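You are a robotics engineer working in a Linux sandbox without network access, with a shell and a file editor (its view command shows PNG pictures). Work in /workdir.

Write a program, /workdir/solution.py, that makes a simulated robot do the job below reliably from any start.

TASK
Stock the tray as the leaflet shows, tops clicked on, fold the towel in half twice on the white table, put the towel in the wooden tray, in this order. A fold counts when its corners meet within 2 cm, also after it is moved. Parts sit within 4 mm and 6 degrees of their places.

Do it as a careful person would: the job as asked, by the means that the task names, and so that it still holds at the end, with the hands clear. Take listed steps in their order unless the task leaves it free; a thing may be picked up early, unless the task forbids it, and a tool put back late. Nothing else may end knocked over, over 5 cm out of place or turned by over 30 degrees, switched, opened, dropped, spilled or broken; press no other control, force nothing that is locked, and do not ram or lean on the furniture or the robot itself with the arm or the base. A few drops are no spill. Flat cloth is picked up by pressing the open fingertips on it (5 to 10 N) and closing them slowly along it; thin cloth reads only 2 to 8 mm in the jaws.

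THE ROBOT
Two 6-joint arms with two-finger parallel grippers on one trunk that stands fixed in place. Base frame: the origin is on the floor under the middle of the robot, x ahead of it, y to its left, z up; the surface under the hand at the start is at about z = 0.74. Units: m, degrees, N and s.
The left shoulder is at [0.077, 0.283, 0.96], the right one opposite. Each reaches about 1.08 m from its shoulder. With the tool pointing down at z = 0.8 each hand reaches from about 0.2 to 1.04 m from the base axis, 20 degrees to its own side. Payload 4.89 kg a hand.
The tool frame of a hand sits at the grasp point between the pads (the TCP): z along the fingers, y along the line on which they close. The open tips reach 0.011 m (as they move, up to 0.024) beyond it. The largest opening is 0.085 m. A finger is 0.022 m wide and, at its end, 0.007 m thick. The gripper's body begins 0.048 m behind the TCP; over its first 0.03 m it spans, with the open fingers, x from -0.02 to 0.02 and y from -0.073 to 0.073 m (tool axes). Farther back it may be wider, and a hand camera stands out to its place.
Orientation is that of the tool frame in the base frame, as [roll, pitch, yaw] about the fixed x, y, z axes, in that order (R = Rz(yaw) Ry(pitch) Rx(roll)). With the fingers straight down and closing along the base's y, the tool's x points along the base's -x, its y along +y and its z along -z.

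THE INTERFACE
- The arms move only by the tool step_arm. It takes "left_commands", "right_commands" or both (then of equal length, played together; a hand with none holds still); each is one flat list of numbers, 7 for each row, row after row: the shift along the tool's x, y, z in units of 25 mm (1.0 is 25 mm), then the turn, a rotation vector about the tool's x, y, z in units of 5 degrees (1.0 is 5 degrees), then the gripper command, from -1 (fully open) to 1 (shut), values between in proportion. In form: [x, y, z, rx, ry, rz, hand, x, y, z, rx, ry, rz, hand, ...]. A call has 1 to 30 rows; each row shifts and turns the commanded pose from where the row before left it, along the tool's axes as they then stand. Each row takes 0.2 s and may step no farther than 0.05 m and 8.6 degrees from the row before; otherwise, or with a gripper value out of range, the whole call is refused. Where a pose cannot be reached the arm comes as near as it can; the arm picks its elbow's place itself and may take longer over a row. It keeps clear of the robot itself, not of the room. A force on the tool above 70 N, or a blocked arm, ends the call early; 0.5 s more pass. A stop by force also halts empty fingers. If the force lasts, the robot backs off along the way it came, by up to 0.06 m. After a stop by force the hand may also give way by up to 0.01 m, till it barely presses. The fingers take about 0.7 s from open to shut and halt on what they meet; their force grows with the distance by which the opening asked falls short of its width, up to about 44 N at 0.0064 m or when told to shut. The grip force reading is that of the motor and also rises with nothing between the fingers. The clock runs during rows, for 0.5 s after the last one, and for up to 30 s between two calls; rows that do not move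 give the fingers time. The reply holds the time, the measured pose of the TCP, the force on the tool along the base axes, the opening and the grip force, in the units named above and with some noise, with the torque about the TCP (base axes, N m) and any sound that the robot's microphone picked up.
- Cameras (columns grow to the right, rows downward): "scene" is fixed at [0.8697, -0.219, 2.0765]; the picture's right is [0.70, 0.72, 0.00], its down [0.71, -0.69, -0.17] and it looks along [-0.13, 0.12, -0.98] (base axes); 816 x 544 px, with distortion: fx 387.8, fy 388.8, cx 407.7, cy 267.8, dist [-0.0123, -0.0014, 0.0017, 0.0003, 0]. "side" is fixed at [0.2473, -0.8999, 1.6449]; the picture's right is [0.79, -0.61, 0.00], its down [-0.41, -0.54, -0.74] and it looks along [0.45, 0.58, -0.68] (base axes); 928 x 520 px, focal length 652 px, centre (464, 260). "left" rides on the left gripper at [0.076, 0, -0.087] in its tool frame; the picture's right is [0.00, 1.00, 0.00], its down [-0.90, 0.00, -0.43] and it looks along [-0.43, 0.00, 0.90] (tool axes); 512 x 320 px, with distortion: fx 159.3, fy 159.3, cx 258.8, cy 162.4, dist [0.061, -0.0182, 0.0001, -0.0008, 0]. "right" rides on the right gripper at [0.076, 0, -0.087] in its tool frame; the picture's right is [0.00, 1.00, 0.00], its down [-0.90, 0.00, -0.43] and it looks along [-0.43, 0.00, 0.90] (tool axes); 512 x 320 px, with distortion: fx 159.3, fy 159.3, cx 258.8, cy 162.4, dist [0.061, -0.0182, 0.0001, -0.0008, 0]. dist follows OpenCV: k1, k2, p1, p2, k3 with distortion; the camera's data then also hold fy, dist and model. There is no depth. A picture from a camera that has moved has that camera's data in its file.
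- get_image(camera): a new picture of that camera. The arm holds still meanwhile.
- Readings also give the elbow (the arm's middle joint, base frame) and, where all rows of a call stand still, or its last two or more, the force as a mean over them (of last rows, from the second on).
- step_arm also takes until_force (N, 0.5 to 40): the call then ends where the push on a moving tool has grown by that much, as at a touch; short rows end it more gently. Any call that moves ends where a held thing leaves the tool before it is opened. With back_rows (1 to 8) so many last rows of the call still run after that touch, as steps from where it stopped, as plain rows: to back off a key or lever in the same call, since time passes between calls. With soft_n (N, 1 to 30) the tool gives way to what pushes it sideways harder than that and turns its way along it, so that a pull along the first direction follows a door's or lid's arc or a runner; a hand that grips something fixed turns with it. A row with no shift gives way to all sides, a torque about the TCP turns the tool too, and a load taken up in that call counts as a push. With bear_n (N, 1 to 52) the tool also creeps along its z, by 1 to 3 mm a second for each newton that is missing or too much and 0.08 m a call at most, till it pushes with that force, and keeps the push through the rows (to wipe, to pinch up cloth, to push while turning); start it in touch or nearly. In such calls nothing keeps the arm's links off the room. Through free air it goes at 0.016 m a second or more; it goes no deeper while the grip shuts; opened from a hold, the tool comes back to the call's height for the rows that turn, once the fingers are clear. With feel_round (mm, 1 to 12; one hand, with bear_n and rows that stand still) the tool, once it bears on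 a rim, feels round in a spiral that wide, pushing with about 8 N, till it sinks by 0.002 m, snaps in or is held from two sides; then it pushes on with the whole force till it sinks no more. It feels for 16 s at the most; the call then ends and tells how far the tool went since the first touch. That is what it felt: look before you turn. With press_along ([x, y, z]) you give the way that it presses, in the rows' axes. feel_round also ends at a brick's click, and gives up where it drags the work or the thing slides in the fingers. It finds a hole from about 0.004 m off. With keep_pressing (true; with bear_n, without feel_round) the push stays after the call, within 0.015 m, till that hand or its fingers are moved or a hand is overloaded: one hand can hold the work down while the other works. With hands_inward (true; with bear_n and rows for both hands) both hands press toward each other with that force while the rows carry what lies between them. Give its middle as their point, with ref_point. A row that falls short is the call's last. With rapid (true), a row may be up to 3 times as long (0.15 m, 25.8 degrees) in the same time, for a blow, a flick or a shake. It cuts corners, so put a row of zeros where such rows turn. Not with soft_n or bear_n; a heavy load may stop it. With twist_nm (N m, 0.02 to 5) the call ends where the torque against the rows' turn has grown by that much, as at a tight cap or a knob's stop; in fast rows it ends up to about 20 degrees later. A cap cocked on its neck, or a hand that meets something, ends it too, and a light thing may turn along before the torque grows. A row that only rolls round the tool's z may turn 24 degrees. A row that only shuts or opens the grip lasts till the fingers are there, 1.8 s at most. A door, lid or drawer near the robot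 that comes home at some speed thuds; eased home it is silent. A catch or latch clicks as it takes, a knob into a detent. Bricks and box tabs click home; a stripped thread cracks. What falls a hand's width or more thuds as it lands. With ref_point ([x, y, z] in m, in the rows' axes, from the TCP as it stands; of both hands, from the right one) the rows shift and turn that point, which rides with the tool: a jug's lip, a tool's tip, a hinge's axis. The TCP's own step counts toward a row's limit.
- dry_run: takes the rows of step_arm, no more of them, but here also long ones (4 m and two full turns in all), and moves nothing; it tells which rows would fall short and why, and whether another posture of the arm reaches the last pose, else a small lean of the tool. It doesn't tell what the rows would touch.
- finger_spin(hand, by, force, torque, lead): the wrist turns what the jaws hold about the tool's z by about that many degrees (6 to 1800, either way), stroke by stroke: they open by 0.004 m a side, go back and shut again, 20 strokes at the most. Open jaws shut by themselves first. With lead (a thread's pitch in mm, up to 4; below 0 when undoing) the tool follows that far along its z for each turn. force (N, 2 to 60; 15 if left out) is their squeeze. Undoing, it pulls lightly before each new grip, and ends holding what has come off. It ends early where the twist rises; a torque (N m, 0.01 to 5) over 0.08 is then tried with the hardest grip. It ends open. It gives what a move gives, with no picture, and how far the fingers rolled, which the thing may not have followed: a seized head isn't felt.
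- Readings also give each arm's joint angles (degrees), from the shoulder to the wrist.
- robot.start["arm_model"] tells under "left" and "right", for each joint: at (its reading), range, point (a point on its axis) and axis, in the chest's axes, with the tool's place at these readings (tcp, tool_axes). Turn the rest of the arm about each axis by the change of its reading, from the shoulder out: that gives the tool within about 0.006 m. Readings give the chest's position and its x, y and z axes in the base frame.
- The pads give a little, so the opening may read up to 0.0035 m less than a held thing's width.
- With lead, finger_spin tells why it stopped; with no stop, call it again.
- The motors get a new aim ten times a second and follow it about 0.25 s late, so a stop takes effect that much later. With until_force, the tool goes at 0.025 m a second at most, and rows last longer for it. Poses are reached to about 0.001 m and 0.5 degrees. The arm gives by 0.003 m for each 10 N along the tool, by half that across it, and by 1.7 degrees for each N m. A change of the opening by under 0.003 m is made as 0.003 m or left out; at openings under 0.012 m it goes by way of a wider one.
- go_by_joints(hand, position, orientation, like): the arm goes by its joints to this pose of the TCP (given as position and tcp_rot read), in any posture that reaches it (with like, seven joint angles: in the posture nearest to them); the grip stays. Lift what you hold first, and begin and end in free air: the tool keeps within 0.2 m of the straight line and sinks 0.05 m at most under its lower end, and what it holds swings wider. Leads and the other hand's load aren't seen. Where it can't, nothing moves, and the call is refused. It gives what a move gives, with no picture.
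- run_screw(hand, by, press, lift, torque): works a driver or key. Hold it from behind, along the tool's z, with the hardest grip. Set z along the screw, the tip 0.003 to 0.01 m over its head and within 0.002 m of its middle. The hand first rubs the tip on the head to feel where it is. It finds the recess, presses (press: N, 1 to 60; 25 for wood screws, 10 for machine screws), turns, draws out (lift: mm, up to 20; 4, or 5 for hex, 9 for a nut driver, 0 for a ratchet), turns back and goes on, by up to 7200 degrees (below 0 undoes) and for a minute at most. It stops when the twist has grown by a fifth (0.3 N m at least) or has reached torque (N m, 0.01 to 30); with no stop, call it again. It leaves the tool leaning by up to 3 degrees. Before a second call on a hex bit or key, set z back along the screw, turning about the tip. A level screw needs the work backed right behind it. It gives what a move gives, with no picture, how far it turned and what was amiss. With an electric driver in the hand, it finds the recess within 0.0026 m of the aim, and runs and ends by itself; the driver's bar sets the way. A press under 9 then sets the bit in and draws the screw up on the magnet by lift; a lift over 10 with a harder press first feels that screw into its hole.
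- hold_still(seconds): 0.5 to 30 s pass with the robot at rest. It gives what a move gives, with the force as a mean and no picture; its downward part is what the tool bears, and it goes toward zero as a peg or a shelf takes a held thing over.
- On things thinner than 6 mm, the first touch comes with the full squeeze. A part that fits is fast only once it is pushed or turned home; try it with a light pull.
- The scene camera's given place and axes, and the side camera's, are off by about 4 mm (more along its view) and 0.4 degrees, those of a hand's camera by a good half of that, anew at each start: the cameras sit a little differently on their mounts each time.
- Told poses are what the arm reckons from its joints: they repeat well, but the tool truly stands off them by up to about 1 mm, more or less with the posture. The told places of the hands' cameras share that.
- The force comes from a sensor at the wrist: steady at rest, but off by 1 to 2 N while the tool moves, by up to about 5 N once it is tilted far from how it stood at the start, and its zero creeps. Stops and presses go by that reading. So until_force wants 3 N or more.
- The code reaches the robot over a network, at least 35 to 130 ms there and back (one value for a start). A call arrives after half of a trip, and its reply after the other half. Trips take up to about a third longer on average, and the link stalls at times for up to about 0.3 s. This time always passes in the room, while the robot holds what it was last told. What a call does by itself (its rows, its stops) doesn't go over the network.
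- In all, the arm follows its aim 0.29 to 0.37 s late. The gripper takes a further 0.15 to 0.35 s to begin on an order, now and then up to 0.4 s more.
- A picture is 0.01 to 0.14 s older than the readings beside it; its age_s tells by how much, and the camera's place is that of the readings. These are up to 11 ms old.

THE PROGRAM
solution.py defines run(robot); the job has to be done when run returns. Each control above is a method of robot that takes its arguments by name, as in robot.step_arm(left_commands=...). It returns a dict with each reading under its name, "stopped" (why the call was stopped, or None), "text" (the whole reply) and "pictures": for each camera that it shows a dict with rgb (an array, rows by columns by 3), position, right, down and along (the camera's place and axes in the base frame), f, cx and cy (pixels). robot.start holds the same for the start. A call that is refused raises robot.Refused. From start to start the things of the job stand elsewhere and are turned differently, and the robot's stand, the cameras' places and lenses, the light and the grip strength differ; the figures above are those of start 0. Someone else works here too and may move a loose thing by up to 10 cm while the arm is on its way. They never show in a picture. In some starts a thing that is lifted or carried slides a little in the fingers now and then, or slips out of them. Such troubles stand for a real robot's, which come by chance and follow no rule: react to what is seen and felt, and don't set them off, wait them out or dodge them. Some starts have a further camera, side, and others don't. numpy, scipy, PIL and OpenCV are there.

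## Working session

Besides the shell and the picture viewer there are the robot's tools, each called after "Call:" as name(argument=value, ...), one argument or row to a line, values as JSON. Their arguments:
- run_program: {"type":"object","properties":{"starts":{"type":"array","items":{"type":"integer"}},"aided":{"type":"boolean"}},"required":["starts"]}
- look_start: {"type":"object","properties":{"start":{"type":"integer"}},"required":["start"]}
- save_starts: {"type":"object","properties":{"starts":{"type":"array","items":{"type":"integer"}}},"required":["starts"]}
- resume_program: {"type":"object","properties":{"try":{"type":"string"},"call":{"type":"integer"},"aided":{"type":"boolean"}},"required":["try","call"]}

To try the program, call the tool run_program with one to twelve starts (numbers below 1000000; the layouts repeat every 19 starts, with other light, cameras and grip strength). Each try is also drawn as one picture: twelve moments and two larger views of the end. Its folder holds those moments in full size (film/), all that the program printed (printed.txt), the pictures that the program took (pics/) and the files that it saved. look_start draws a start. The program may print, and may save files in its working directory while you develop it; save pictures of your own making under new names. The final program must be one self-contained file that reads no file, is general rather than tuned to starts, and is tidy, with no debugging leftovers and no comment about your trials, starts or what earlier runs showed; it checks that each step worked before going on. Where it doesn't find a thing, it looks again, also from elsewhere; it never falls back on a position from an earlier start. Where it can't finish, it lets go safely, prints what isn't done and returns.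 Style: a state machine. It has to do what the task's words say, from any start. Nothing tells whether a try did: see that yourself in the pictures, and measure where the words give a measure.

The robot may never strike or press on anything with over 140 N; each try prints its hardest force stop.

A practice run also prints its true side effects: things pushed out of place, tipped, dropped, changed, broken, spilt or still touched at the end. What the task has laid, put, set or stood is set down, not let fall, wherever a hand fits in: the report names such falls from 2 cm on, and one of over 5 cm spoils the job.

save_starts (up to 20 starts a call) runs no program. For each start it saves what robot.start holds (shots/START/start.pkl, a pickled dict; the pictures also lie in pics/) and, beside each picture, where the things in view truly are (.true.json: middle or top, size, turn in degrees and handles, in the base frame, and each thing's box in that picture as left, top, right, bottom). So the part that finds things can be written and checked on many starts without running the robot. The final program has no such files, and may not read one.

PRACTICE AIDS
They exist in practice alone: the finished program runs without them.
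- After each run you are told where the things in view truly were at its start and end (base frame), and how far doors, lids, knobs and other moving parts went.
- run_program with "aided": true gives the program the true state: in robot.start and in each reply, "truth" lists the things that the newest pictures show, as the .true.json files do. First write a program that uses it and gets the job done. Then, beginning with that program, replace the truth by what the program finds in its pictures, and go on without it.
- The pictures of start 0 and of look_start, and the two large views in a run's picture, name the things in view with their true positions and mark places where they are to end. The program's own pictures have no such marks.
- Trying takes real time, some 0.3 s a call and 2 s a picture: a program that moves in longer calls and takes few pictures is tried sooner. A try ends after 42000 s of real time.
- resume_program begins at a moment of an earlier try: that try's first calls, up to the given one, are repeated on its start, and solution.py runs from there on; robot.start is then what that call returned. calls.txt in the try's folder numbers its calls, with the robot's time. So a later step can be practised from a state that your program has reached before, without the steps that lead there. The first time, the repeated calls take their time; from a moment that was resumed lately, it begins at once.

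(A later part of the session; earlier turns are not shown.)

```bash
cd /workdir && cat dev/src/i_towel.py
```

```text
# ---------------------------------------------------------------- folding the towel

SIZES = [(LONG, SHORT), (SHORT, LONG / 2), (SHORT / 2, LONG / 2)]      # ahead and across, by the number of folds
MEET = 0.011        # how far apart the corners of a fold may be seen
CURLED = 20         # from what curl on a corner stands up
OVERHANG = (0.019, 0.022, 0.022)    # how far a flat corner is slid over the table's edge, by the number of folds
SLACK = (0.03, 0.0)         # how far under their taut way the corners are carried over, by the number of folds
CREEP = (0.002, -0.006)     # how far held corners come forward as they are let go, by the number of folds
ROUNDS = 5      # reaches for a corner of the hanging towel, before it is laid down and taken anew


class Folder(Stocker):
    """The states that spread the towel, fold it and put it in the tray."""

    def __init__(self, robot):
        super().__init__(robot)
        self.holder, self.rounds, self.turns, self.folds = "left", 0, 0, 0
        self.corners, self.under, self.laid, self.points, self.neat = {}, {}, {}, {}, False
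        self.open_side = "left"

    def creased(self, hand):
        """Whether the first fold, and not a corner of the towel, lies on this hand's side."""
        return self.folds > 0 and hand != self.open_side

    def axis(self, z):
        return at([max(self.spot(0.14)[0], 0.73), self.spot(0, 0.06)[1]], z)

    def waiting(self, hand):
        return reaching(hand, self.axis(1.15), 0, 0.17)

    def stocked(self):
        self.room.towel = np.zeros((0, 4))
        return self.gather

    def gather(self):
        self.holder, self.rounds = self.pinch_up(), 0
        return self.hang

    def regroup(self):
        """Begins the spreading anew, from where a hand still holds the towel unless that may be by several layers."""
        holders = [hand for hand in (self.holder, OTHER[self.holder]) if self.holds(hand)]
        if len(holders) > 1:
            self.rig.grip(holders.pop(), 0.04)
        self.both(self.lifted(HANDS, 0.95), pace=0.5)
        if holders and (self.folds or self.rounds > ROUNDS):
            self.travel(**{OTHER[holders[0]]: PARKED[OTHER[holders[0]]]})
            self.lay_heap(holders.pop(), self.spot(0.2, 0.04))
        self.holder, self.rounds, self.folds = (*holders, "left")[0], 0, 0
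        return self.hang if holders else self.gather

    def hang(self):
        """Lets the towel hang from one hand, with the other ready before it."""
        holder, taker = self.holder, OTHER[self.holder]
        up = {hand: within(hand, pose) for hand, pose in self.lifted(HANDS, 1.1).items()}
        self.both(up, {holder: leaning(holder, self.axis(HANG_Z[holder])), taker: self.waiting(taker)}, openings={taker: OPEN}, pace=0.6, rest=3)
        if not self.holds(holder):
            raise Trouble("the towel fell from the jaws")
        return self.take_tip

    def swings(self, hand, end):
        """The ways from which the hand can come at the end of the hanging towel."""
        able, holding = [], whole_arm(OTHER[hand], self.rig.pose(OTHER[hand]))
        for swing in range(-40, 31, 10):
            poses = [reaching(hand, end + rise * UP, swing, back, pitch) for rise, back, pitch in ((0.03, 0.13, 77), (-0.04, 0.11, 90), (0, 0, 90))]
            if self.room.clearance(hand, poses, hand_spheres(OPEN)) > 0.04 and min(between(whole_arm(hand, pose), holding) for pose in poses) > 0.05:
                able.append(swing)
        if not able:
            self.rounds = ROUNDS + 1
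            raise Trouble("the end of the hanging towel is out of reach")
        return able

    def take_tip(self):
        """The free hand rises round the lowest end of the hanging towel, which is a corner, and takes it."""
        rig, holder, taker = self.rig, self.holder, OTHER[self.holder]
        top, views = self.tip(holder), []
        self.rounds += 1
        if self.rounds > ROUNDS or not self.holds(holder):
            raise Trouble("no corner of the towel could be taken")
        end, _ = lowest_end([self.view(taker)], top)
        end = at(top, 1.27 if end is None else max(end[2], 1.0))
        able = self.swings(taker, end)
        swings = able[-1], able[len(able) // 2], able[0]
        for swing in swings:
            rig.go(taker, reaching(taker, end + 0.03 * UP, swing, 0.13), rest=2)
            views.append(self.view(taker))
        end, widths = lowest_end(views, top)
        if end is not None and apart(end, top) < 0.12:
            swing = min(self.swings(taker, end), key=lambda swing: abs(swing - swings[np.argmin(widths)]))
            rig.go(taker, reaching(taker, end - 0.04 * UP, swing, 0.11, 90), reaching(taker, end - 0.04 * UP, swing, 0.004, 90), pace=0.7)
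            rig.go(taker, reaching(taker, end + 0.018 * UP, swing, 0.004, 90), pace=0.25, rest=1)
            rig.play({taker: [rig.pose(taker)] * 6}, {taker: [0.06, 0.04, 0.02, 0, 0, 0]})
            if self.holds(taker):
                return self.lay_diagonal if top[2] - end[2] > 0.39 else self.swap
            rig.grip(taker, OPEN)
            rig.go(taker, reaching(taker, end - 0.03 * UP, swing, 0.11, 90), pace=0.7)
        yaw = azimuth(holder, top) + (0, 65, -65)[self.rounds % 3]
        self.both({holder: leaning(holder, self.axis(HANG_Z[holder]), yaw), taker: self.waiting(taker)}, pace=0.6, rest=4)
        return self.take_tip

    def swap(self):
        """The hand that held the towel leaves it to the other one."""
        self.holder = OTHER[self.holder]
        self.carry({hand: tipped(self.axis(1.26 if hand == self.holder else 1.16) + 0.09 * SIDE[hand] * LEFT,
                                 tool(-25 * SIDE[hand], 45)) for hand in HANDS}, pace=0.6)
        self.rig.grip(OTHER[self.holder], OPEN)
        return self.hang

    def lay_diagonal(self):
        """Stretches the towel between two opposite corners and lays it down, the other two trailing."""
        self.grips, self.lag, self.skew = TIP_GRIPS, {}, 0.0
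        self.lines = {hand: self.spot(0, 0.06 + 0.19 * SIDE[hand])[1] for hand in HANDS}
        self.carry(self.stage(0.1, 0.4, 90), pace=0.5, rest=1)
        if self.stretch(np.hypot(LONG, SHORT)) < 0.44:
            return self.swap
        self.lines = {hand: y - 0.02 * SIDE[hand] for hand, y in self.lines.items()}
        self.drape(0.24, 0.09)
        return self.take_flap

    def take_flap(self):
        """One hand lets go and takes the trailing corner that shares a short edge with the other hand's."""
        rig, middle = self.rig, (self.tip("left") + self.tip("right")) / 2
        outward = {hand: 180 - 12 * SIDE[hand] for hand in HANDS}
        cloths = {hand: Cloth(self.view(hand), at(middle + [-0.14, 0.12 * SIDE[hand], 0], TABLE_Z + 0.002), 0.12) for hand in HANDS}
        tips = {hand: cloth.extreme(outward[hand]) for hand, cloth in cloths.items() if cloth.there or not cloths[OTHER[hand]].there}
        side = min(tips, key=lambda hand: tips[hand][0])
        hand, inward = OTHER[side], -heading(outward[side])
        self.carry(self.stage(0.29, 0.03, 90), pace=0.3)
        rig.grip(hand, 0.04, rows=2)
        for opening in (0.038, 0.05):
            cloth = self.cloths({hand: tips[side] - 0.03 * SIDE[side] * LEFT}, 0.1)[hand]
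            corner = cloth.corner(outward[side])
            point = (corner.point + 0.008 * inward if corner.neat else cloth.extreme(outward[side])) + 0.71 * opening * inward
            if self.pinch(hand, point, 78 * SIDE[side], opening, 0.015):
                self.holder = side
                return self.spread
        raise Trouble("the towel's third corner did not come up in the jaws")

    def spread(self):
        """Lays the towel out from the two corners of a short edge. The hand that has its corner by the very tip lags behind,
        and is turned another way if the side under it comes to lie tucked in."""
        side, self.lag, self.turns = SIDE[self.holder], {self.holder: 0.06}, 0
        for yaw, tucked in ((-50, 0.015), (70, 0.04)):
            self.grips = {**TIP_GRIPS, self.holder: upright_grip(yaw * side, -12 * side)}
            self.lines = {hand: self.spot(0, 0.08 * SIDE[hand] + 0.035 * side)[1] for hand in HANDS}
            self.carry(self.lifted(HANDS, 0.92), self.stage(0.1, LONG + 0.09, 90), pace=0.5, rest=1)
            if not 0.16 < self.stretch(SHORT + 0.03) < SHORT + 0.015:
                raise Trouble("the hands do not hold a short edge of the towel")
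            self.drape(LONG + 0.01, 0.03)
            self.draw_back()
            if apart(*(Cloth(self.view(hand), p).corner(OUTWARD[hand]).point for hand, p in self.near_places().items())) > SHORT - tucked:
                return self.leave_flat
        self.holder = OTHER[self.holder]
        raise Trouble("the towel's side stays tucked in")

    def draw_back(self, slack=0.0):
        """Draws up what still hangs over the table's edge, then holds the towel's end over its near half."""
        half = SIZES[self.folds][0] / 2 - 0.015
        rises = [(0.255, 0.07)] if self.folds else [(0.3, 0.08), (0.31, 0.245), (0.31, 0.19 - 1.5 * slack)]
        over = 0.04 + 0.75 * half + slack / 2, 0.8 * half - slack
        self.carry(*(self.stage(*place, 90, foot=0.04 + half) for place in rises + [over]), pace=0.35, rest=2)

    def leave_flat(self):
        """Lays the held end down, pointing away, so that the near end can be taken."""
        self.carry(self.stage(0.2, 0.075, 90), self.stage(0.27, 0.012, 102), pace=0.35)
        self.let_slide([0.025, 0, 0.025])
        return self.take_edge

    def near_places(self):
        """Where the towel's near corners should lie."""
        return {hand: self.spot(0.03, SIZES[self.folds][1] / 2 * SIDE[hand], 0.001 + 0.003 * self.folds) for hand in HANDS}

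    def near_corners(self, cloths):
        """The towel's near corners, and whether the edge between them lies flat."""
        corners = {hand: (cloth.stacked if self.folds else cloth.corner)(OUTWARD[hand]) for hand, cloth in cloths.items()}
        gap = apart(corners["left"].point, corners["right"].point)
        neat = all(corner.neat for corner in corners.values()) and abs(gap - SIZES[self.folds][1]) < (0.02 if self.folds else 0.012)
        if self.folds == 1 and not neat or not SIZES[self.folds][1] - 0.04 < gap < SHORT + 0.04:
            raise Trouble("the towel's near edge does not lie as it should")
        return corners, neat

    def take_edge(self):
        """Brings the near edge over the table's edge and takes its corners by their faces."""
        self.corners, self.neat = self.near_corners(self.cloths(self.near_places()))
        self.turns += 1
        if self.turns > 3:
            raise Trouble("the towel does not come to lie flat")

        def find(cloth, hand):
            if not self.corners[hand].neat:
                return cloth.extreme(180 - 30 * SIDE[hand])
            seen = cloth.outline(OUTWARD[hand])
            return min(seen + 0.003 * AHEAD, cloth.flattened(OUTWARD[hand], seen, self.corners[hand].pattern), key=lambda p: p[0])

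        overhangs = {hand: OVERHANG[self.folds] if corner.neat else 0.016 for hand, corner in self.corners.items()}
        insets = {hand: 0.0375 if corner.neat and not self.creased(hand) else 0.0225 for hand, corner in self.corners.items()}
        self.points = self.bring_out({hand: corner.point for hand, corner in self.corners.items()}, overhangs, find)
        if self.scoop({hand: p[1] - insets[hand] * SIDE[hand] for hand, p in self.points.items()}):
            return self.stow if self.folds == 2 else self.lay_out
        self.let_slide(-0.04 * AHEAD)
        return self.take_edge

    def lay_out(self):
        """Turns the towel over, which draws its other end flat."""
        long, wide = SIZES[self.folds]
        self.carry(self.stage(0.0, 0.1, 70), self.stage(0.02, 0.25, 90), self.stage(0.0, long + 0.04, 90), pace=0.5)
        self.stretch(wide)
        self.drape(long - 0.02, 0.012)
        if self.neat:
            return self.fold_over
        self.draw_back()
        return self.leave_flat

    def fold_over(self):
        """The held corners are brought back onto the near ones."""
        half, slack, places = SIZES[self.folds][0] / 2 - 0.015, SLACK[self.folds], self.near_places()
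        held = {hand: Cloth(self.view(hand), at(self.tip(hand), places[hand][2])).beyond(SIDE[hand], self.tip(hand), self.corners[hand].pattern[::-1])
                for hand in HANDS}
        depth, across = np.mean(list(held.values()), axis=0)
        self.lag = {hand: held[hand][0] - depth for hand in HANDS}
        self.skew = np.degrees(2 * self.lag["right"] / (self.lines["left"] - self.lines["right"]))
        self.draw_back(slack)
        self.under, neat = self.near_corners({hand: Cloth(self.view(hand), places[hand]) for hand in HANDS})
        if not neat or self.turns < 3 and any(corner.curl > CURLED for corner in self.under.values()):
            return self.leave_flat
        left, right = (self.under[hand].point for hand in HANDS)
        ahead, self.skew = (left[0] + right[0]) / 2 - self.spot(0)[0], bearing(left - right) - 90
        aside = (left[1] + right[1]) / 2 + (DRAPED - ahead) * np.radians(self.skew) - across - np.mean(list(self.lines.values()))
        self.lines = {hand: y + aside for hand, y in self.lines.items()}
        way = (0.54 * half, 0.75 * half - slack, 75), (0.15 * half, 0.42 * half - slack, 60), (0, 0.014 + 0.003 * self.folds, self.dip)
        self.carry(*(self.stage(ahead + depth + CREEP[self.folds] + more, height, dip, foot=ahead + half) for more, height, dip in way),
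                   pace=0.3, rest=1)
        self.let_slide(-0.052 * AHEAD)
        return self.check_fold if self.folds else self.smooth

    def smooth(self):
        """Shut fingertips stroke outward just over the corners, which lays back any that is curled."""
        def stroke(inside, height):
            return {hand: tipped(corner.point - inside * heading(OUTWARD[hand] + self.skew) + height * UP, tool(-OUTWARD[hand]))
                    for hand, corner in self.under.items()}

        self.both(self.lifted(HANDS, 0.84), stroke(0.05, 0.07), stroke(0.05, 0.02), openings=dict.fromkeys(HANDS, 0.0), rest=1)
        self.both(stroke(0.05, 0.0045), stroke(0.003, 0.0045), pace=0.15, rest=1)
        return self.check_fold

    def check_fold(self):
        """The corners that were laid have to lie flat and on those under them."""
        for hand, cloth in self.cloths({hand: corner.point + 0.003 * UP for hand, corner in self.under.items()}).items():
            self.laid[hand] = cloth.uppermost(OUTWARD[hand], cloth.outline(OUTWARD[hand]), self.corners[hand].pattern)
        if any(apart(corner.point, self.under[hand].point) > MEET or corner.flaw > (400 if self.creased(hand) else 70)
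               for hand, corner in self.laid.items()):
            raise Trouble("the corners of the fold do not meet")
        self.folds, self.turns = self.folds + 1, 0
        return self.turn_round if self.folds == 1 else self.take_edge

    def turn_round(self):
        """Turns the once folded towel a quarter round under the fingertips of both hands, so that no limp corner will end on top."""
        left, right = (self.laid[hand].point for hand in HANDS)
        self.open_side = "right" if set(self.laid["right"].pattern) in LIMP else "left"
        skew, way = bearing(left - right) - 90, SIDE[self.open_side]
        middle = (left + right) / 2 + LONG / 4 * heading(skew)
        self.press_on({hand: middle + SIDE[hand] * turn(UP, skew) @ [-0.07 * way, 0.107, 0] for hand in HANDS}, 45 * way)
        poses, shift, stages = {hand: self.rig.pose(hand) for hand in HANDS}, at(self.spot(0.18) - middle, 0), []
        for share in np.linspace(0, 1, 13)[1:]:
            T = turn(UP, -share * (90 * way + skew))
            stages.append({hand: (middle + shift * min(2.5 * share, 1) + T @ (p - middle), T @ R) for hand, (p, R) in poses.items()})
        self.both(*stages, pace=0.4, bear_n=4, rest=1)
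        return self.take_edge

    def stow(self):
        """Carries the towel to the tray and lays it in, its folded edge first, then draws it straight."""
        goal, hang, floor = self.room.hollow(), SHORT / 2 - 0.02, TRAY_FLOOR - TABLE_Z
        far = goal[0] - self.spot(0)[0] + HOLLOW[0] / 2 - 0.012
        self.carry(self.stage(0.02, 0.09, 60), self.stage(far - 0.05, 0.19, 75), pace=0.4)
        self.lines = {hand: y + goal[1] - np.mean([p[1] for p in self.points.values()]) for hand, y in self.lines.items()}
        self.carry(self.stage(far - 0.05, 0.19, 75), self.stage(far, 0.17, 75), pace=0.4, rest=3)
        self.carry(*(self.stage(far - (hang + 0.01) * np.cos(a), floor + 0.014 + (hang - 0.014) * np.sin(a), 64 + 11 * np.sin(a))
                     for a in np.radians([90, 70, 50, 25, 0])), pace=0.25, rest=1)
        self.let_slide([-0.032, 0, 0.003])
        return self.check_tray

    def check_tray(self):
        """The towel has to lie in the tray's compartment, no larger than it was folded, its uppermost corners on the others."""
        self.both(self.lifted(HANDS, 0.9), pace=0.6)
        self.rig.go("left", PARKED["left"])
        cloth = self.cloths({"right": self.room.hollow() + [-0.04, 0, 0.008]})["right"]
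        corners = {hand: cloth.outline(OUTWARD[hand]) for hand in HANDS}
        size = np.diff(np.percentile(cloth.points, [0.2, 99.8], axis=0), axis=0)[0]
        if np.percentile(self.room.in_hollow(cloth.points @ np.eye(2, 3)), 0.2) < -0.006 or np.abs(size - SIZES[2]).max() > 0.03:
            raise Trouble("the towel does not lie folded in the tray")
        if any(apart(cloth.uppermost(OUTWARD[hand], p, self.laid[hand].pattern).point, p) > 0.018 for hand, p in corners.items()):
            raise Trouble("the towel's corners have come apart in the tray")
        return self.finish

    def finish(self):
        self.travel(OPEN, **PARKED)
```

```bash
cd /workdir && cat dev/src/f_cloth.py && cat dev/hooks.py && cat dev/build.py && cat dev/t_ck.py dev/t_sm.py dev/t_wall.py dev/t_sc.py
```

```text
# ---------------------------------------------------------------- seeing the towel

LONG, SHORT, CHECK = 0.44, 0.293, 0.0493
LONG_MARGINS, SHORT_MARGINS = (0.0075, 0.039), (0.015, 0.0305)     # from an edge to the first stripe along it
PATTERNS = [(a, b)[::order] for a in LONG_MARGINS for b in SHORT_MARGINS for order in (1, -1)]
LIMP = [set(margins) for margins in zip(LONG_MARGINS, SHORT_MARGINS)]     # the margins at the two corners that curl easily


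def largest(mask, link):
    """The largest patch of a mask, its pieces linked over the kernel link."""
    count, labels, stats, _ = cv2.connectedComponentsWithStats(cv2.dilate(np.uint8(mask), link))
    return mask & (labels == 1 + stats[1:, cv2.CC_STAT_AREA].argmax()) if count > 1 else mask


def edge_ways(outward):
    """The ways out over the two edges of a corner that points toward this bearing."""
    return np.array([heading(outward + a)[:2] for a in (-45, 45)])


@dataclass
class Corner:
    point: np.ndarray
    pattern: tuple      # the margins at the edges to the right and to the left of the way in which it points
    flaw: float         # the area (mm2) on which the stripes are not as on a flat corner
    curl: float = 0.0   # the contrast (per m) of any edge that runs aslant over it

    @property
    def neat(self):
        return self.flaw < 50


class Cloth:
    """The towel as a view sees it lying round a point."""

    def __init__(self, view, point, reach=0.2):
        self.chart, self.z = Chart(point - reach, point + reach, 0.001), point[2]
        colours, self.seen = self.chart.draw(view, self.z)
        self.red, self.light = redness(colours) * self.seen, np.log(colours[..., 0] + 0.05)
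        stripes = largest(cv2.morphologyEx(np.uint8(self.red > 0.055), cv2.MORPH_OPEN, self.chart.disc(0.002)) > 0, self.chart.disc(0.004))
        smooth, ring = cv2.GaussianBlur(self.red, (0, 0), 1.2), cv2.circle(np.zeros((51, 51), np.uint8), (25, 25), 25, 1)
        _, _, stats, middles = cv2.connectedComponentsWithStats(np.uint8(stripes & (smooth > np.clip(1.7 * cv2.dilate(smooth, ring), 0.1, 0.33))))
        self.crossings = self.chart.low + middles[1:][stats[1:, cv2.CC_STAT_AREA] > 70, ::-1] * self.chart.step
        self.points = self.chart.xy[stripes]
        self.there = len(self.points) > 150

    def extreme(self, outward):
        """The red point that stands out farthest toward this bearing."""
        if not self.there:
            raise Trouble("the towel is not where it should be")
        return at(self.points[np.argsort(self.points @ heading(outward)[:2])[-12:]].mean(0), self.z)

    def outline(self, outward):
        """The corner of all that is red, for cloth that lies about square to the table."""
        near = self.points[np.linalg.norm(self.points - self.extreme(outward)[:2], axis=1) < 0.065]
        signs = np.sign(heading(outward)[:2])
        return at(np.sort(near * signs, axis=0)[-10:].mean(0) * signs, self.z)

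    def crossing(self, near):
        if not len(self.crossings):
            raise Trouble("the towel's checks are not to be seen")
        return self.crossings[np.linalg.norm(self.crossings - near, axis=1).argmin()]

    def fit(self, crossing, outward, pattern, border):
        """The corner of this pattern beyond a crossing. border: the width that is to be bare round it."""
        ways = edge_ways(outward)
        steps = np.array([crossing - self.crossing(crossing - CHECK * way) for way in ways]) / CHECK
        if np.linalg.norm(steps - ways, axis=1).max() > 0.5 or min(pattern) < 0:
            return Corner(self.extreme(outward), pattern, np.inf)
        point = crossing + pattern @ unit(steps)
        inside = np.stack(np.meshgrid(*[np.arange(-border, a + CHECK + 0.008, 0.001) for a in pattern]), -1)
        off = np.abs((inside - pattern + CHECK / 2) % CHECK - CHECK / 2).min(-1)
        places = crossing + (pattern - inside) @ steps
        red, seen = self.chart.read(self.red, places), self.chart.read(self.seen, places) > 0.5
        stripe, bare = (off < 0.005) & (inside.min(-1) > 0.003), (off > 0.0115) | (inside.min(-1) < -0.003)
        wrong = stripe & seen & (red < 0.025) | bare & (red > 0.06)
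        return Corner(at(point, self.z), pattern, np.count_nonzero(wrong), self.curl(point, steps))

    def curl(self, point, ways):
        inside = np.stack(np.meshgrid(*[np.arange(-0.003, 0.042, 0.001)] * 2), -1)
        light = cv2.GaussianBlur(self.chart.read(self.light, point - inside @ ways), (0, 0), 1.3)
        aslant = np.sqrt(np.maximum(np.prod(np.gradient(light, 0.001), axis=0), 0))[:5:-1, 6:]
        return max(np.median(np.diagonal(aslant, k - len(aslant))) for k in range(8, 34))

    def corner(self, outward):
        """The corner of a single layer that points toward this bearing."""
        crossing = self.crossing(1000 * heading(outward)[:2])
        best = min((self.fit(crossing, outward, pattern, 0.02) for pattern in PATTERNS), key=lambda corner: corner.flaw)
        return best if best.neat else Corner(self.extreme(180 + (outward - 180) * 2 / 3), best.pattern, best.flaw)

    def stacked(self, outward):
        """The corner of several layers that points toward this bearing. Its stripes may be five times as flawed."""
        point, ways = self.outline(outward), edge_ways(outward)
        crossing = self.crossing(point[:2] - 0.037 * ways.sum(0))
        pattern = tuple(ways @ (point[:2] - crossing))
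        corner = self.fit(crossing, outward, pattern, 0.02)
        return Corner(point, pattern, corner.flaw / 5)

    def uppermost(self, outward, near, pattern):
        """The corner of the uppermost layer, which has this pattern and lies near that point."""
        return self.fit(self.crossing(near[:2] - pattern @ edge_ways(outward)), outward, pattern, 0.0)

    def skew(self, near):
        """By how many degrees the stripes near a point are turned from the base's axes."""
        close = self.crossings[np.linalg.norm(self.crossings - near[:2], axis=1) < 0.125] @ [1, 1j]
        steps = (close[:, None] - close).ravel()
        return np.degrees(np.angle(np.sum(steps[np.abs(np.abs(steps) - CHECK) < 0.006] ** 4))) / 4

    def flattened(self, outward, near, pattern):
        """Where a corner that droops or is held up near that point would lie flat, told from the crossings well inside it."""
        ways = edge_ways(outward + self.skew(near))
        inner = near[:2] - (np.array(pattern) + CHECK) @ ways
        close = self.crossings[np.linalg.norm(self.crossings - self.crossing(inner), axis=1) < 0.08]
        return near + at(np.median(((close - inner) @ ways.T + CHECK / 2) % CHECK - CHECK / 2, axis=0) @ ways, 0)

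    def beyond(self, side, tip, pattern):
        """How far the corner that is held at tip reaches beyond it, ahead and to the left, along the stripes."""
        axes = turn(UP, self.skew(tip))
        ahead = (self.flattened(45 * side, at(tip + [0.031, 0.028 * side, 0], self.z), pattern) - tip) @ axes[:, 0]
        along, across = ((self.points - tip[:2]) @ axes[:2, :2]).T
        return ahead, side * np.sort(side * across[(along > -0.1) & (along < -0.025)])[-20:].mean()


def hanging(view, top):
    """The rays to the stripes of the cloth that hangs from top, and where they pass its plumb line; None if it is not seen."""
    red = cv2.morphologyEx(np.uint8((redness(view.rgb / view.white) > 0.07) * view.free), cv2.MORPH_OPEN, np.ones((2, 2)))
    rays, ahead = view.rays(np.dstack(np.indices(red.shape, float)[::-1])), at(top - view.position, 0)
    points = view.position + rays * (ahead @ ahead / np.maximum(rays @ ahead, 1e-6))[..., None]
    cloth = largest((red > 0) & (np.linalg.norm((points - top)[..., :2], axis=-1) < 0.13) & (points[..., 2] > top[2] - 0.55), np.ones((25, 25)))
    return points[cloth] if np.count_nonzero(cloth) > 100 else None


def lowest_end(views, top):
    """Where the stripes of the cloth that hangs from top end, and how wide each view sees it just above."""
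    rows, ends, widths = list(0.05 * np.c_[np.eye(2), top[:2]]), [], []
    for view in views:
        points = hanging(view, top)
        if points is None:
            return None, []
        end = points[np.argsort(points[:, 2])[:15]].mean(0)
        across = unit(np.cross(UP, end - view.position))
        rows.append([*across[:2], across @ end])
        ends.append(end)
        widths.append(np.ptp(points[points[:, 2] < end[2] + 0.03] @ across))
    xy = np.linalg.lstsq(np.array(rows)[:, :2], np.array(rows)[:, 2], rcond=None)[0]
    heights = [v.position[2] + (end - v.position)[2] * apart(xy, v.position) / apart(end, v.position) for v, end in zip(views, ends)]
    return at(xy, np.median(heights)), widths


# ======== development hooks
import time as _time, pickle as _pickle, functools as _ft, os as _os, traceback as _tb
_LOG = open('log.txt', 'w'); _T0 = _time.time(); _J = []; _N = [0]; _LIMIT = [4200]
def log(*a):
    print(f'[{_time.time()-_T0:.0f}|{_J[0].rig.reply["time"] if _J else 0:.0f}|c{_N[0]}]', *a, file=_LOG, flush=True)
def _mm(v): return np.round(np.array(v) * 1000, 1).tolist()
class _Robot:
    def __init__(s, r): s.r = r; s.start = r.start; s.truth = r.start.get('truth'); s.n = 0
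    def __getattr__(s, k):
        f = getattr(s.r, k)
        def g(**kw):
            if _time.time() - _T0 > _LIMIT[0]: raise TimeoutError('dev time limit')
            r = f(**kw); _N[0] += 1
            if k == 'get_image':
                s.truth = r.get('truth'); s.n += 1
                return r
            if k == 'dry_run':
                log('    dry_run', r['text'][:150]); return r
            extra = [l[:170] for l in r['text'].split('\n') if not l.startswith(('left_', 'right_', 'chest', 'time')) and 'joints allow' not in l and 'as was asked' not in l]
            opts = {a: b for a, b in kw.items() if 'commands' not in a and a != 'press_along'}
            hs = [h for h in HANDS if h + '_commands' in kw] or HANDS
            log('   ', k, len(kw.get(hs[0] + '_commands', [])) // 7, opts or '', *[f"{h[0].upper()} {_mm(r[h+'_position'])} F{r[h+'_contact_force']} w{r[h+'_width']*1000:.1f}" for h in hs], extra or '')
            return r
        return g
    Refused = property(lambda s: s.r.Refused)
def _wrap(cls, name, after=None):
    f = getattr(cls, name)
    @_ft.wraps(f)
    def g(self, *a, **k):
        if after is None: log('STATE', name, getattr(self, 'steps', [])[:1])
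        try: r = f(self, *a, **k)
        except Trouble as t:
            log('TROUBLE in', name, t); raise
        if after: after(self, r, *a, **k)
        return r
    setattr(cls, name, g)
_TN = {'oil': 'oil cruet', 'vinegar': 'vinegar cruet', 'salt': 'salt shaker', 'pepper': 'pepper shaker', 'top': 'shaker top', 'pourer': 'pourer'}
def _err(self, part):
    T = [t for t in (self.rig.robot.truth or []) if t['name'] == _TN[part.name] and 'centre' in t]
    if not T: return ''
    c = part.point(part.kind.shape.height / 2); t = min(T, key=lambda t: np.linalg.norm(c - t['centre']))
    return f"err {_mm(c - t['centre'])} tilt {t['tilt']}"
def _save_view(self, v, camera):
    k = self.rig.robot.n
    st = dict(v.__dict__); st['rgb'] = v.rgb.astype(np.uint8); st['free'] = v.free > 0; del st['slopes']
    st.update(camera=camera, poses={h: self.rig.pose(h) for h in HANDS}, widths={h: self.rig.width(h) for h in HANDS}, truth=self.rig.robot.truth)
    _os.makedirs('views', exist_ok=True); _pickle.dump(st, open(f'views/{k:03d}.pkl', 'wb')); log('    view', k, camera)
_wrap(Worker, 'view', _save_view)
_wrap(Worker, 'examine', lambda s, r, hand, part, *a, **k: log('  examine', hand, part.name, r, _mm(part.foot), f'dir {bearing(part.axes[:,2]):.0f} score {part.score:.2f}', _err(s, part)))
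_wrap(Worker, 'lower', lambda s, r, *a, **k: log('  lower', _mm(r)))
_wrap(Stocker, 'inventory', lambda s, r, views: log('  inventory', [(p.name, _mm(p.foot[:2]), round(float(p.score), 2)) for p in s.room.loose], 'tray', np.round(s.room.tray, 4), 'table', np.round(s.room.table, 4), {k: _mm(m) for k, m in s.mount.items()}))
def _towel():
    for t in _J[0].rig.robot.truth or []:
        if t['name'] == 'towel' and 'own_corners' in t: return np.array(t['own_corners'])
def _i(v): return np.round(np.array(v) * 1000).astype(int).tolist()
def _near(p):
    c = _towel()
    if c is None: return ''
    k = np.linalg.norm(c - p, axis=1).argmin(); return f'c{k} err {_i(p - c[k])}'
_wrap(Cloth, 'corner', lambda s, r, o: log('  corner', o, _i(r.point), r.pattern, 'flaw', r.flaw, _near(r.point), 'curl', round(float(r.curl))))
_wrap(Cloth, 'uppermost', lambda s, r, o, n, p: log('  uppermost', o, _i(r.point), _i(r.pattern), 'flaw', r.flaw, _near(r.point), 'curl', round(float(r.curl))))
_wrap(Cloth, 'stacked', lambda s, r, o: log('  stacked', o, _i(r.point), _i(r.pattern), 'flaw', r.flaw, _near(r.point), 'curl', round(float(r.curl))))
_wrap(Cloth, 'flattened', lambda s, r, o, n, p: log('  flattened', o, _i(r), 'near', _i(n), _near(r)))
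_wrap(Cloth, 'beyond', lambda s, r, *a: log('  beyond', _i(r)))
_wrap(ClothWorker, 'stretch', lambda s, r, most: log('  stretch', _i(r)))
_wrap(ClothWorker, 'pinch', lambda s, r, hand, p, *a: log('  pinch', hand, r, _i(p), _mm(s.rig.width(hand))))
_wrap(ClothWorker, 'scoop', lambda s, r, l: log('  scoop', r, [_mm(s.rig.width(h)) for h in HANDS]))
_le = lowest_end
def lowest_end(views, top):
    r = _le(views, top)
    if len(views) > 1: log('  lowest_end', r[0] is not None and (_i(r[0]), _i(top[2] - r[0][2]), _near(r[0])), _i(r[1]))
    return r
def _truth(self, *a):
    if not self.rig.robot.start.get('truth') and not _os.environ.get('PICS'): return
    for cam in ('scene', 'side'):
        if cam in self.rig.robot.start['pictures']:
            self.view(cam); c = _towel()
            if c is not None: break
    if c is None: return log('  TRUE none')
    hs = []
    for h in HANDS:
        if self.holds(h):
            d = c - self.tip(h); k = np.linalg.norm(d, axis=1).argmin(); hs.append(f'{h[0].upper()}:c{k}{_i(d[k] @ self.rig.pose(h)[1])}')
    log('  TRUE', str(_i(c - self.spot(0))).replace(' ', ''), *hs)
_TOWEL = 'hang take_tip lay_diagonal take_flap spread leave_flat take_edge lay_out fold_over smooth check_fold turn_round stow finish uncover'.split()
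for _n in STATES:
    if _n in _TOWEL: _wrap(Job, _n, _truth)
    _wrap(Job, _n)
def _dump(job, name):
    room = dict(job.room.__dict__); room['loose'] = [p.__dict__ for p in room['loose']]; 
    rest = {k: v for k, v in job.__dict__.items() if k in ('fallen', 'grips', 'lines', 'holder', 'rounds', 'turns', 'folds', 'points', 'stack', 'neat', 'lag', 'skew', 'unrolled', 'dip', 'pinches', 'missed', 'open_side')}
    cs = {k: {h: c.__dict__ for h, c in getattr(job, k).items()} for k in ('corners', 'under', 'laid')}
    _pickle.dump(dict(room=room, mount=job.mount, steps=job.steps, opening=job.rig.opening, rest=rest, cs=cs), open(name, 'wb'))
def _load(job, name):
    d = _pickle.load(open(name, 'rb')); job.room = Room(None, None, None, None); job.room.__dict__.update(d['room'])
    job.room.loose = [Part(**p) for p in job.room.loose]
    job.mount, job.steps, job.rig.opening = d['mount'], d['steps'], d['opening']
    job.__dict__.update(d.get('rest', {}))
    for k, v in d.get('cs', {}).items(): setattr(job, k, {h: Corner(**c) for h, c in v.items()})
def _dumping(name):
    f = getattr(Job, name)
    @_ft.wraps(f)
    def g(self):
        _dump(self, f'state_{_N[0]}.pkl'); return f(self)
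    setattr(Job, name, g)
for _n in 'choose survey gather hang lay_diagonal spread take_edge lay_out check_fold turn_round stow'.split(): _dumping(_n)
def run(robot):
    job = Job(_Robot(robot)); _J.append(job)
    try: job.run()
    except Exception:
        log(_tb.format_exc()); print(_tb.format_exc()[-300:])
def _resume(robot, file, state, patience=1, prep=None):
    global _T0; _T0 = _time.time()
    global PATIENCE
    PATIENCE = patience
    job = Job(_Robot(robot)); _J.append(job); _load(job, '/workdir/runs/' + file)
    job.rig.opening = {h: job.rig.width(h) if job.rig.width(h) > 0.012 else 0.0 for h in HANDS}
    if prep: prep(job)
    job.overview = getattr(job, state)
    try: job.run()
    except Exception:
        log(_tb.format_exc()); print(_tb.format_exc()[-300:])
def _auto(robot, cases, patience=1, prep=None):
    """cases: (run, call, state); picks the one whose time fits"""
    def when(run, call): return float(open(f'/workdir/runs/{run}/calls.txt').read().split('\n')[call - 1].split()[1])
    run, call, state = min(cases, key=lambda c: abs(when(*c[:2]) - robot.start['time']))
    _resume(robot, f'{run}/state_{call}.pkl', state, patience, prep)
import glob,sys,re
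src=''.join(open(f).read() for f in sorted(glob.glob('/workdir/dev/src/*.py')))
open('/workdir/dev/core.py','w').write(src)
if 'final' not in sys.argv:
    states=sorted(set(re.findall(r'(?:return|else|=) self\.(\w+)(?=\n| if |,)',src))&set(re.findall(r'def (\w+)\(self\):',src)))
    src+=f'\nSTATES={states}\n'+open('/workdir/dev/hooks.py').read()
    for f in sys.argv[1:]: src+=open(f).read()
    print(states)
open('/workdir/solution.py','w').write(src)
import sys,re,glob; import numpy as np
for f in sorted(glob.glob(f'runs/{sys.argv[1]}_start*')):
    try: L=open(f+'/log.txt').read()
    except: continue
    folds=0
    for m in re.finditer(r"(?:TRUE (\[\[\S+\]\])[^\n]*\n)?\[\d+\|\d+\|c(\d+)\] STATE (\w+)",L):
        st=m.group(3)
        if st=='turn_round': folds=1
        if st=='regroup': folds=0
        if st in('check_fold','check_tray') and m.group(1):
            c=np.array(eval(m.group(1))); b=L[m.end():].split('STATE')[0]
            U=re.findall(r"uppermost (\d+) \[.*?\] (\[.*?\]) flaw (\S+)",b)
            if st=='check_fold' and not folds: pairs=[(0,3),(1,2)]
            else: pairs=[(i,j) for i in range(4) for j in range(i)]
            d=max(np.linalg.norm(c[i]-c[j]) for i,j in pairs); d2=max(np.linalg.norm((c[i]-c[j])[:2]) for i,j in pairs)
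            print(f[5:],m.group(2),'tray' if st=='check_tray' else f'f{folds+1}','3d %.0f 2d %.0f'%(d,d2),'z',c[:,2].tolist(),*[f'{p.replace(" ","")}:{fl}' for o,p,fl in U],'REJ' if 'TROUBLE' in b else '')
import sys,re,glob
for f in sorted(glob.glob(f'runs/{sys.argv[1]}_start*')):
    L=open(f+'/log.txt').read()
    for m in re.finditer(r'c(\d+)\]\s+BEFORE',L):
        pre=L[:m.start()]; post=L[m.end():]; post=post[:post.index('STATE check_fold')+900]
        print(f[14:],m.group(1),'under',re.findall(r' corner \d+ .*? (c\d) err .*? curl (\d+)',pre)[-2:],'beyond',*re.findall(r'beyond (.*)',pre)[-2:],'laid',re.findall(r'uppermost .*? flaw (\S+) .*? curl (\d+)',post),'REJ' if 'TROUBLE' in post else '')
        T=re.findall(r'TRUE (\S+)',post)
        print('     ',T[0],'>',T[2],'> P '+T[3] if 'PRESSED' in post else '')
import sys,re,os; sys.path.insert(0,'/workdir/dev')
from ld import *
for d in sorted(glob.glob('/workdir/runs/*_start*')):
    run=os.path.basename(d)
    if run[:3] not in sys.argv[1:]: continue
    L=open(d+'/log.txt').read(); o=state(states(run)[-1]).spot(0)
    for m in re.finditer(r'c(\d+)\] STATE check_fold',L):
        folds=pickle.load(open(f'{d}/state_{m.group(1)}.pkl','rb'))['rest']['folds']
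        k=int(re.search(r'view (\d+)',L[m.end():]).group(1))
        t=[t for t in pickle.load(open(f'{d}/views/{k:03d}.pkl','rb'))['truth'] if 'own_corners' in t]
        if t: t=t[0]; print(folds,run[9:],m.group(1),'top',round((t['top_z']-.74)*1000),'outline',np.round((t['corners']-o)*1000).astype(int).tolist(),'own',np.round((t['own_corners']-o)*1000).astype(int)[:,::2].tolist())
import sys,re,os; sys.path.insert(0,'/workdir/dev')
from ld import *
rows=[]
for d in sorted(glob.glob(f'/workdir/runs/{sys.argv[1]}_start*')):
    run=os.path.basename(d); L=open(d+'/log.txt').read(); o=state(states(run)[-1]).spot(0)
    for m in re.finditer(r'c(\d+)\]\s+scoop (\w+) \[(.*?), (.*?)\]',L):
        pre=L[:m.start()]; c0=re.findall(r'c(\d+)\] STATE take_edge',pre)[-1]
        folds=pickle.load(open(f'{d}/state_{c0}.pkl','rb'))['rest']['folds']
        if folds!=int(sys.argv[2]): continue
        k=int(re.findall(r'view (\d+)',pre)[-1])
        t=[t for t in pickle.load(open(f'{d}/views/{k:03d}.pkl','rb'))['truth'] if 'own_corners' in t]
        if not t: continue
        C=(np.array(t[0]['own_corners'])-o)*1000
        last=re.findall(r'L (\[.*?\]) F.*? R (\[.*?\]) F',pre)[-1]
        post=re.search(r'TRUE (\S+)',L[m.end():]); A=np.array(eval(post.group(1))) if post and post.group(1)!='none' else C*0
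        for j,h in enumerate('LR'):
            p=np.array(eval(last[j]))-o*1000; i=np.linalg.norm(C-p,axis=1).argmin(); s=1-2*j
            rows.append((i%2,round(s*(C[i,1]-p[1])),h,i,C[i].round().astype(int)[[0,2]].tolist(),m.group(3+j),'after',[int(A[i,0]),round(s*(A[i,1]-p[1])),int(A[i,2])],run[9:],m.group(1),round(p[0]),round(p[2])))
for r in sorted(rows): print(*r)
```

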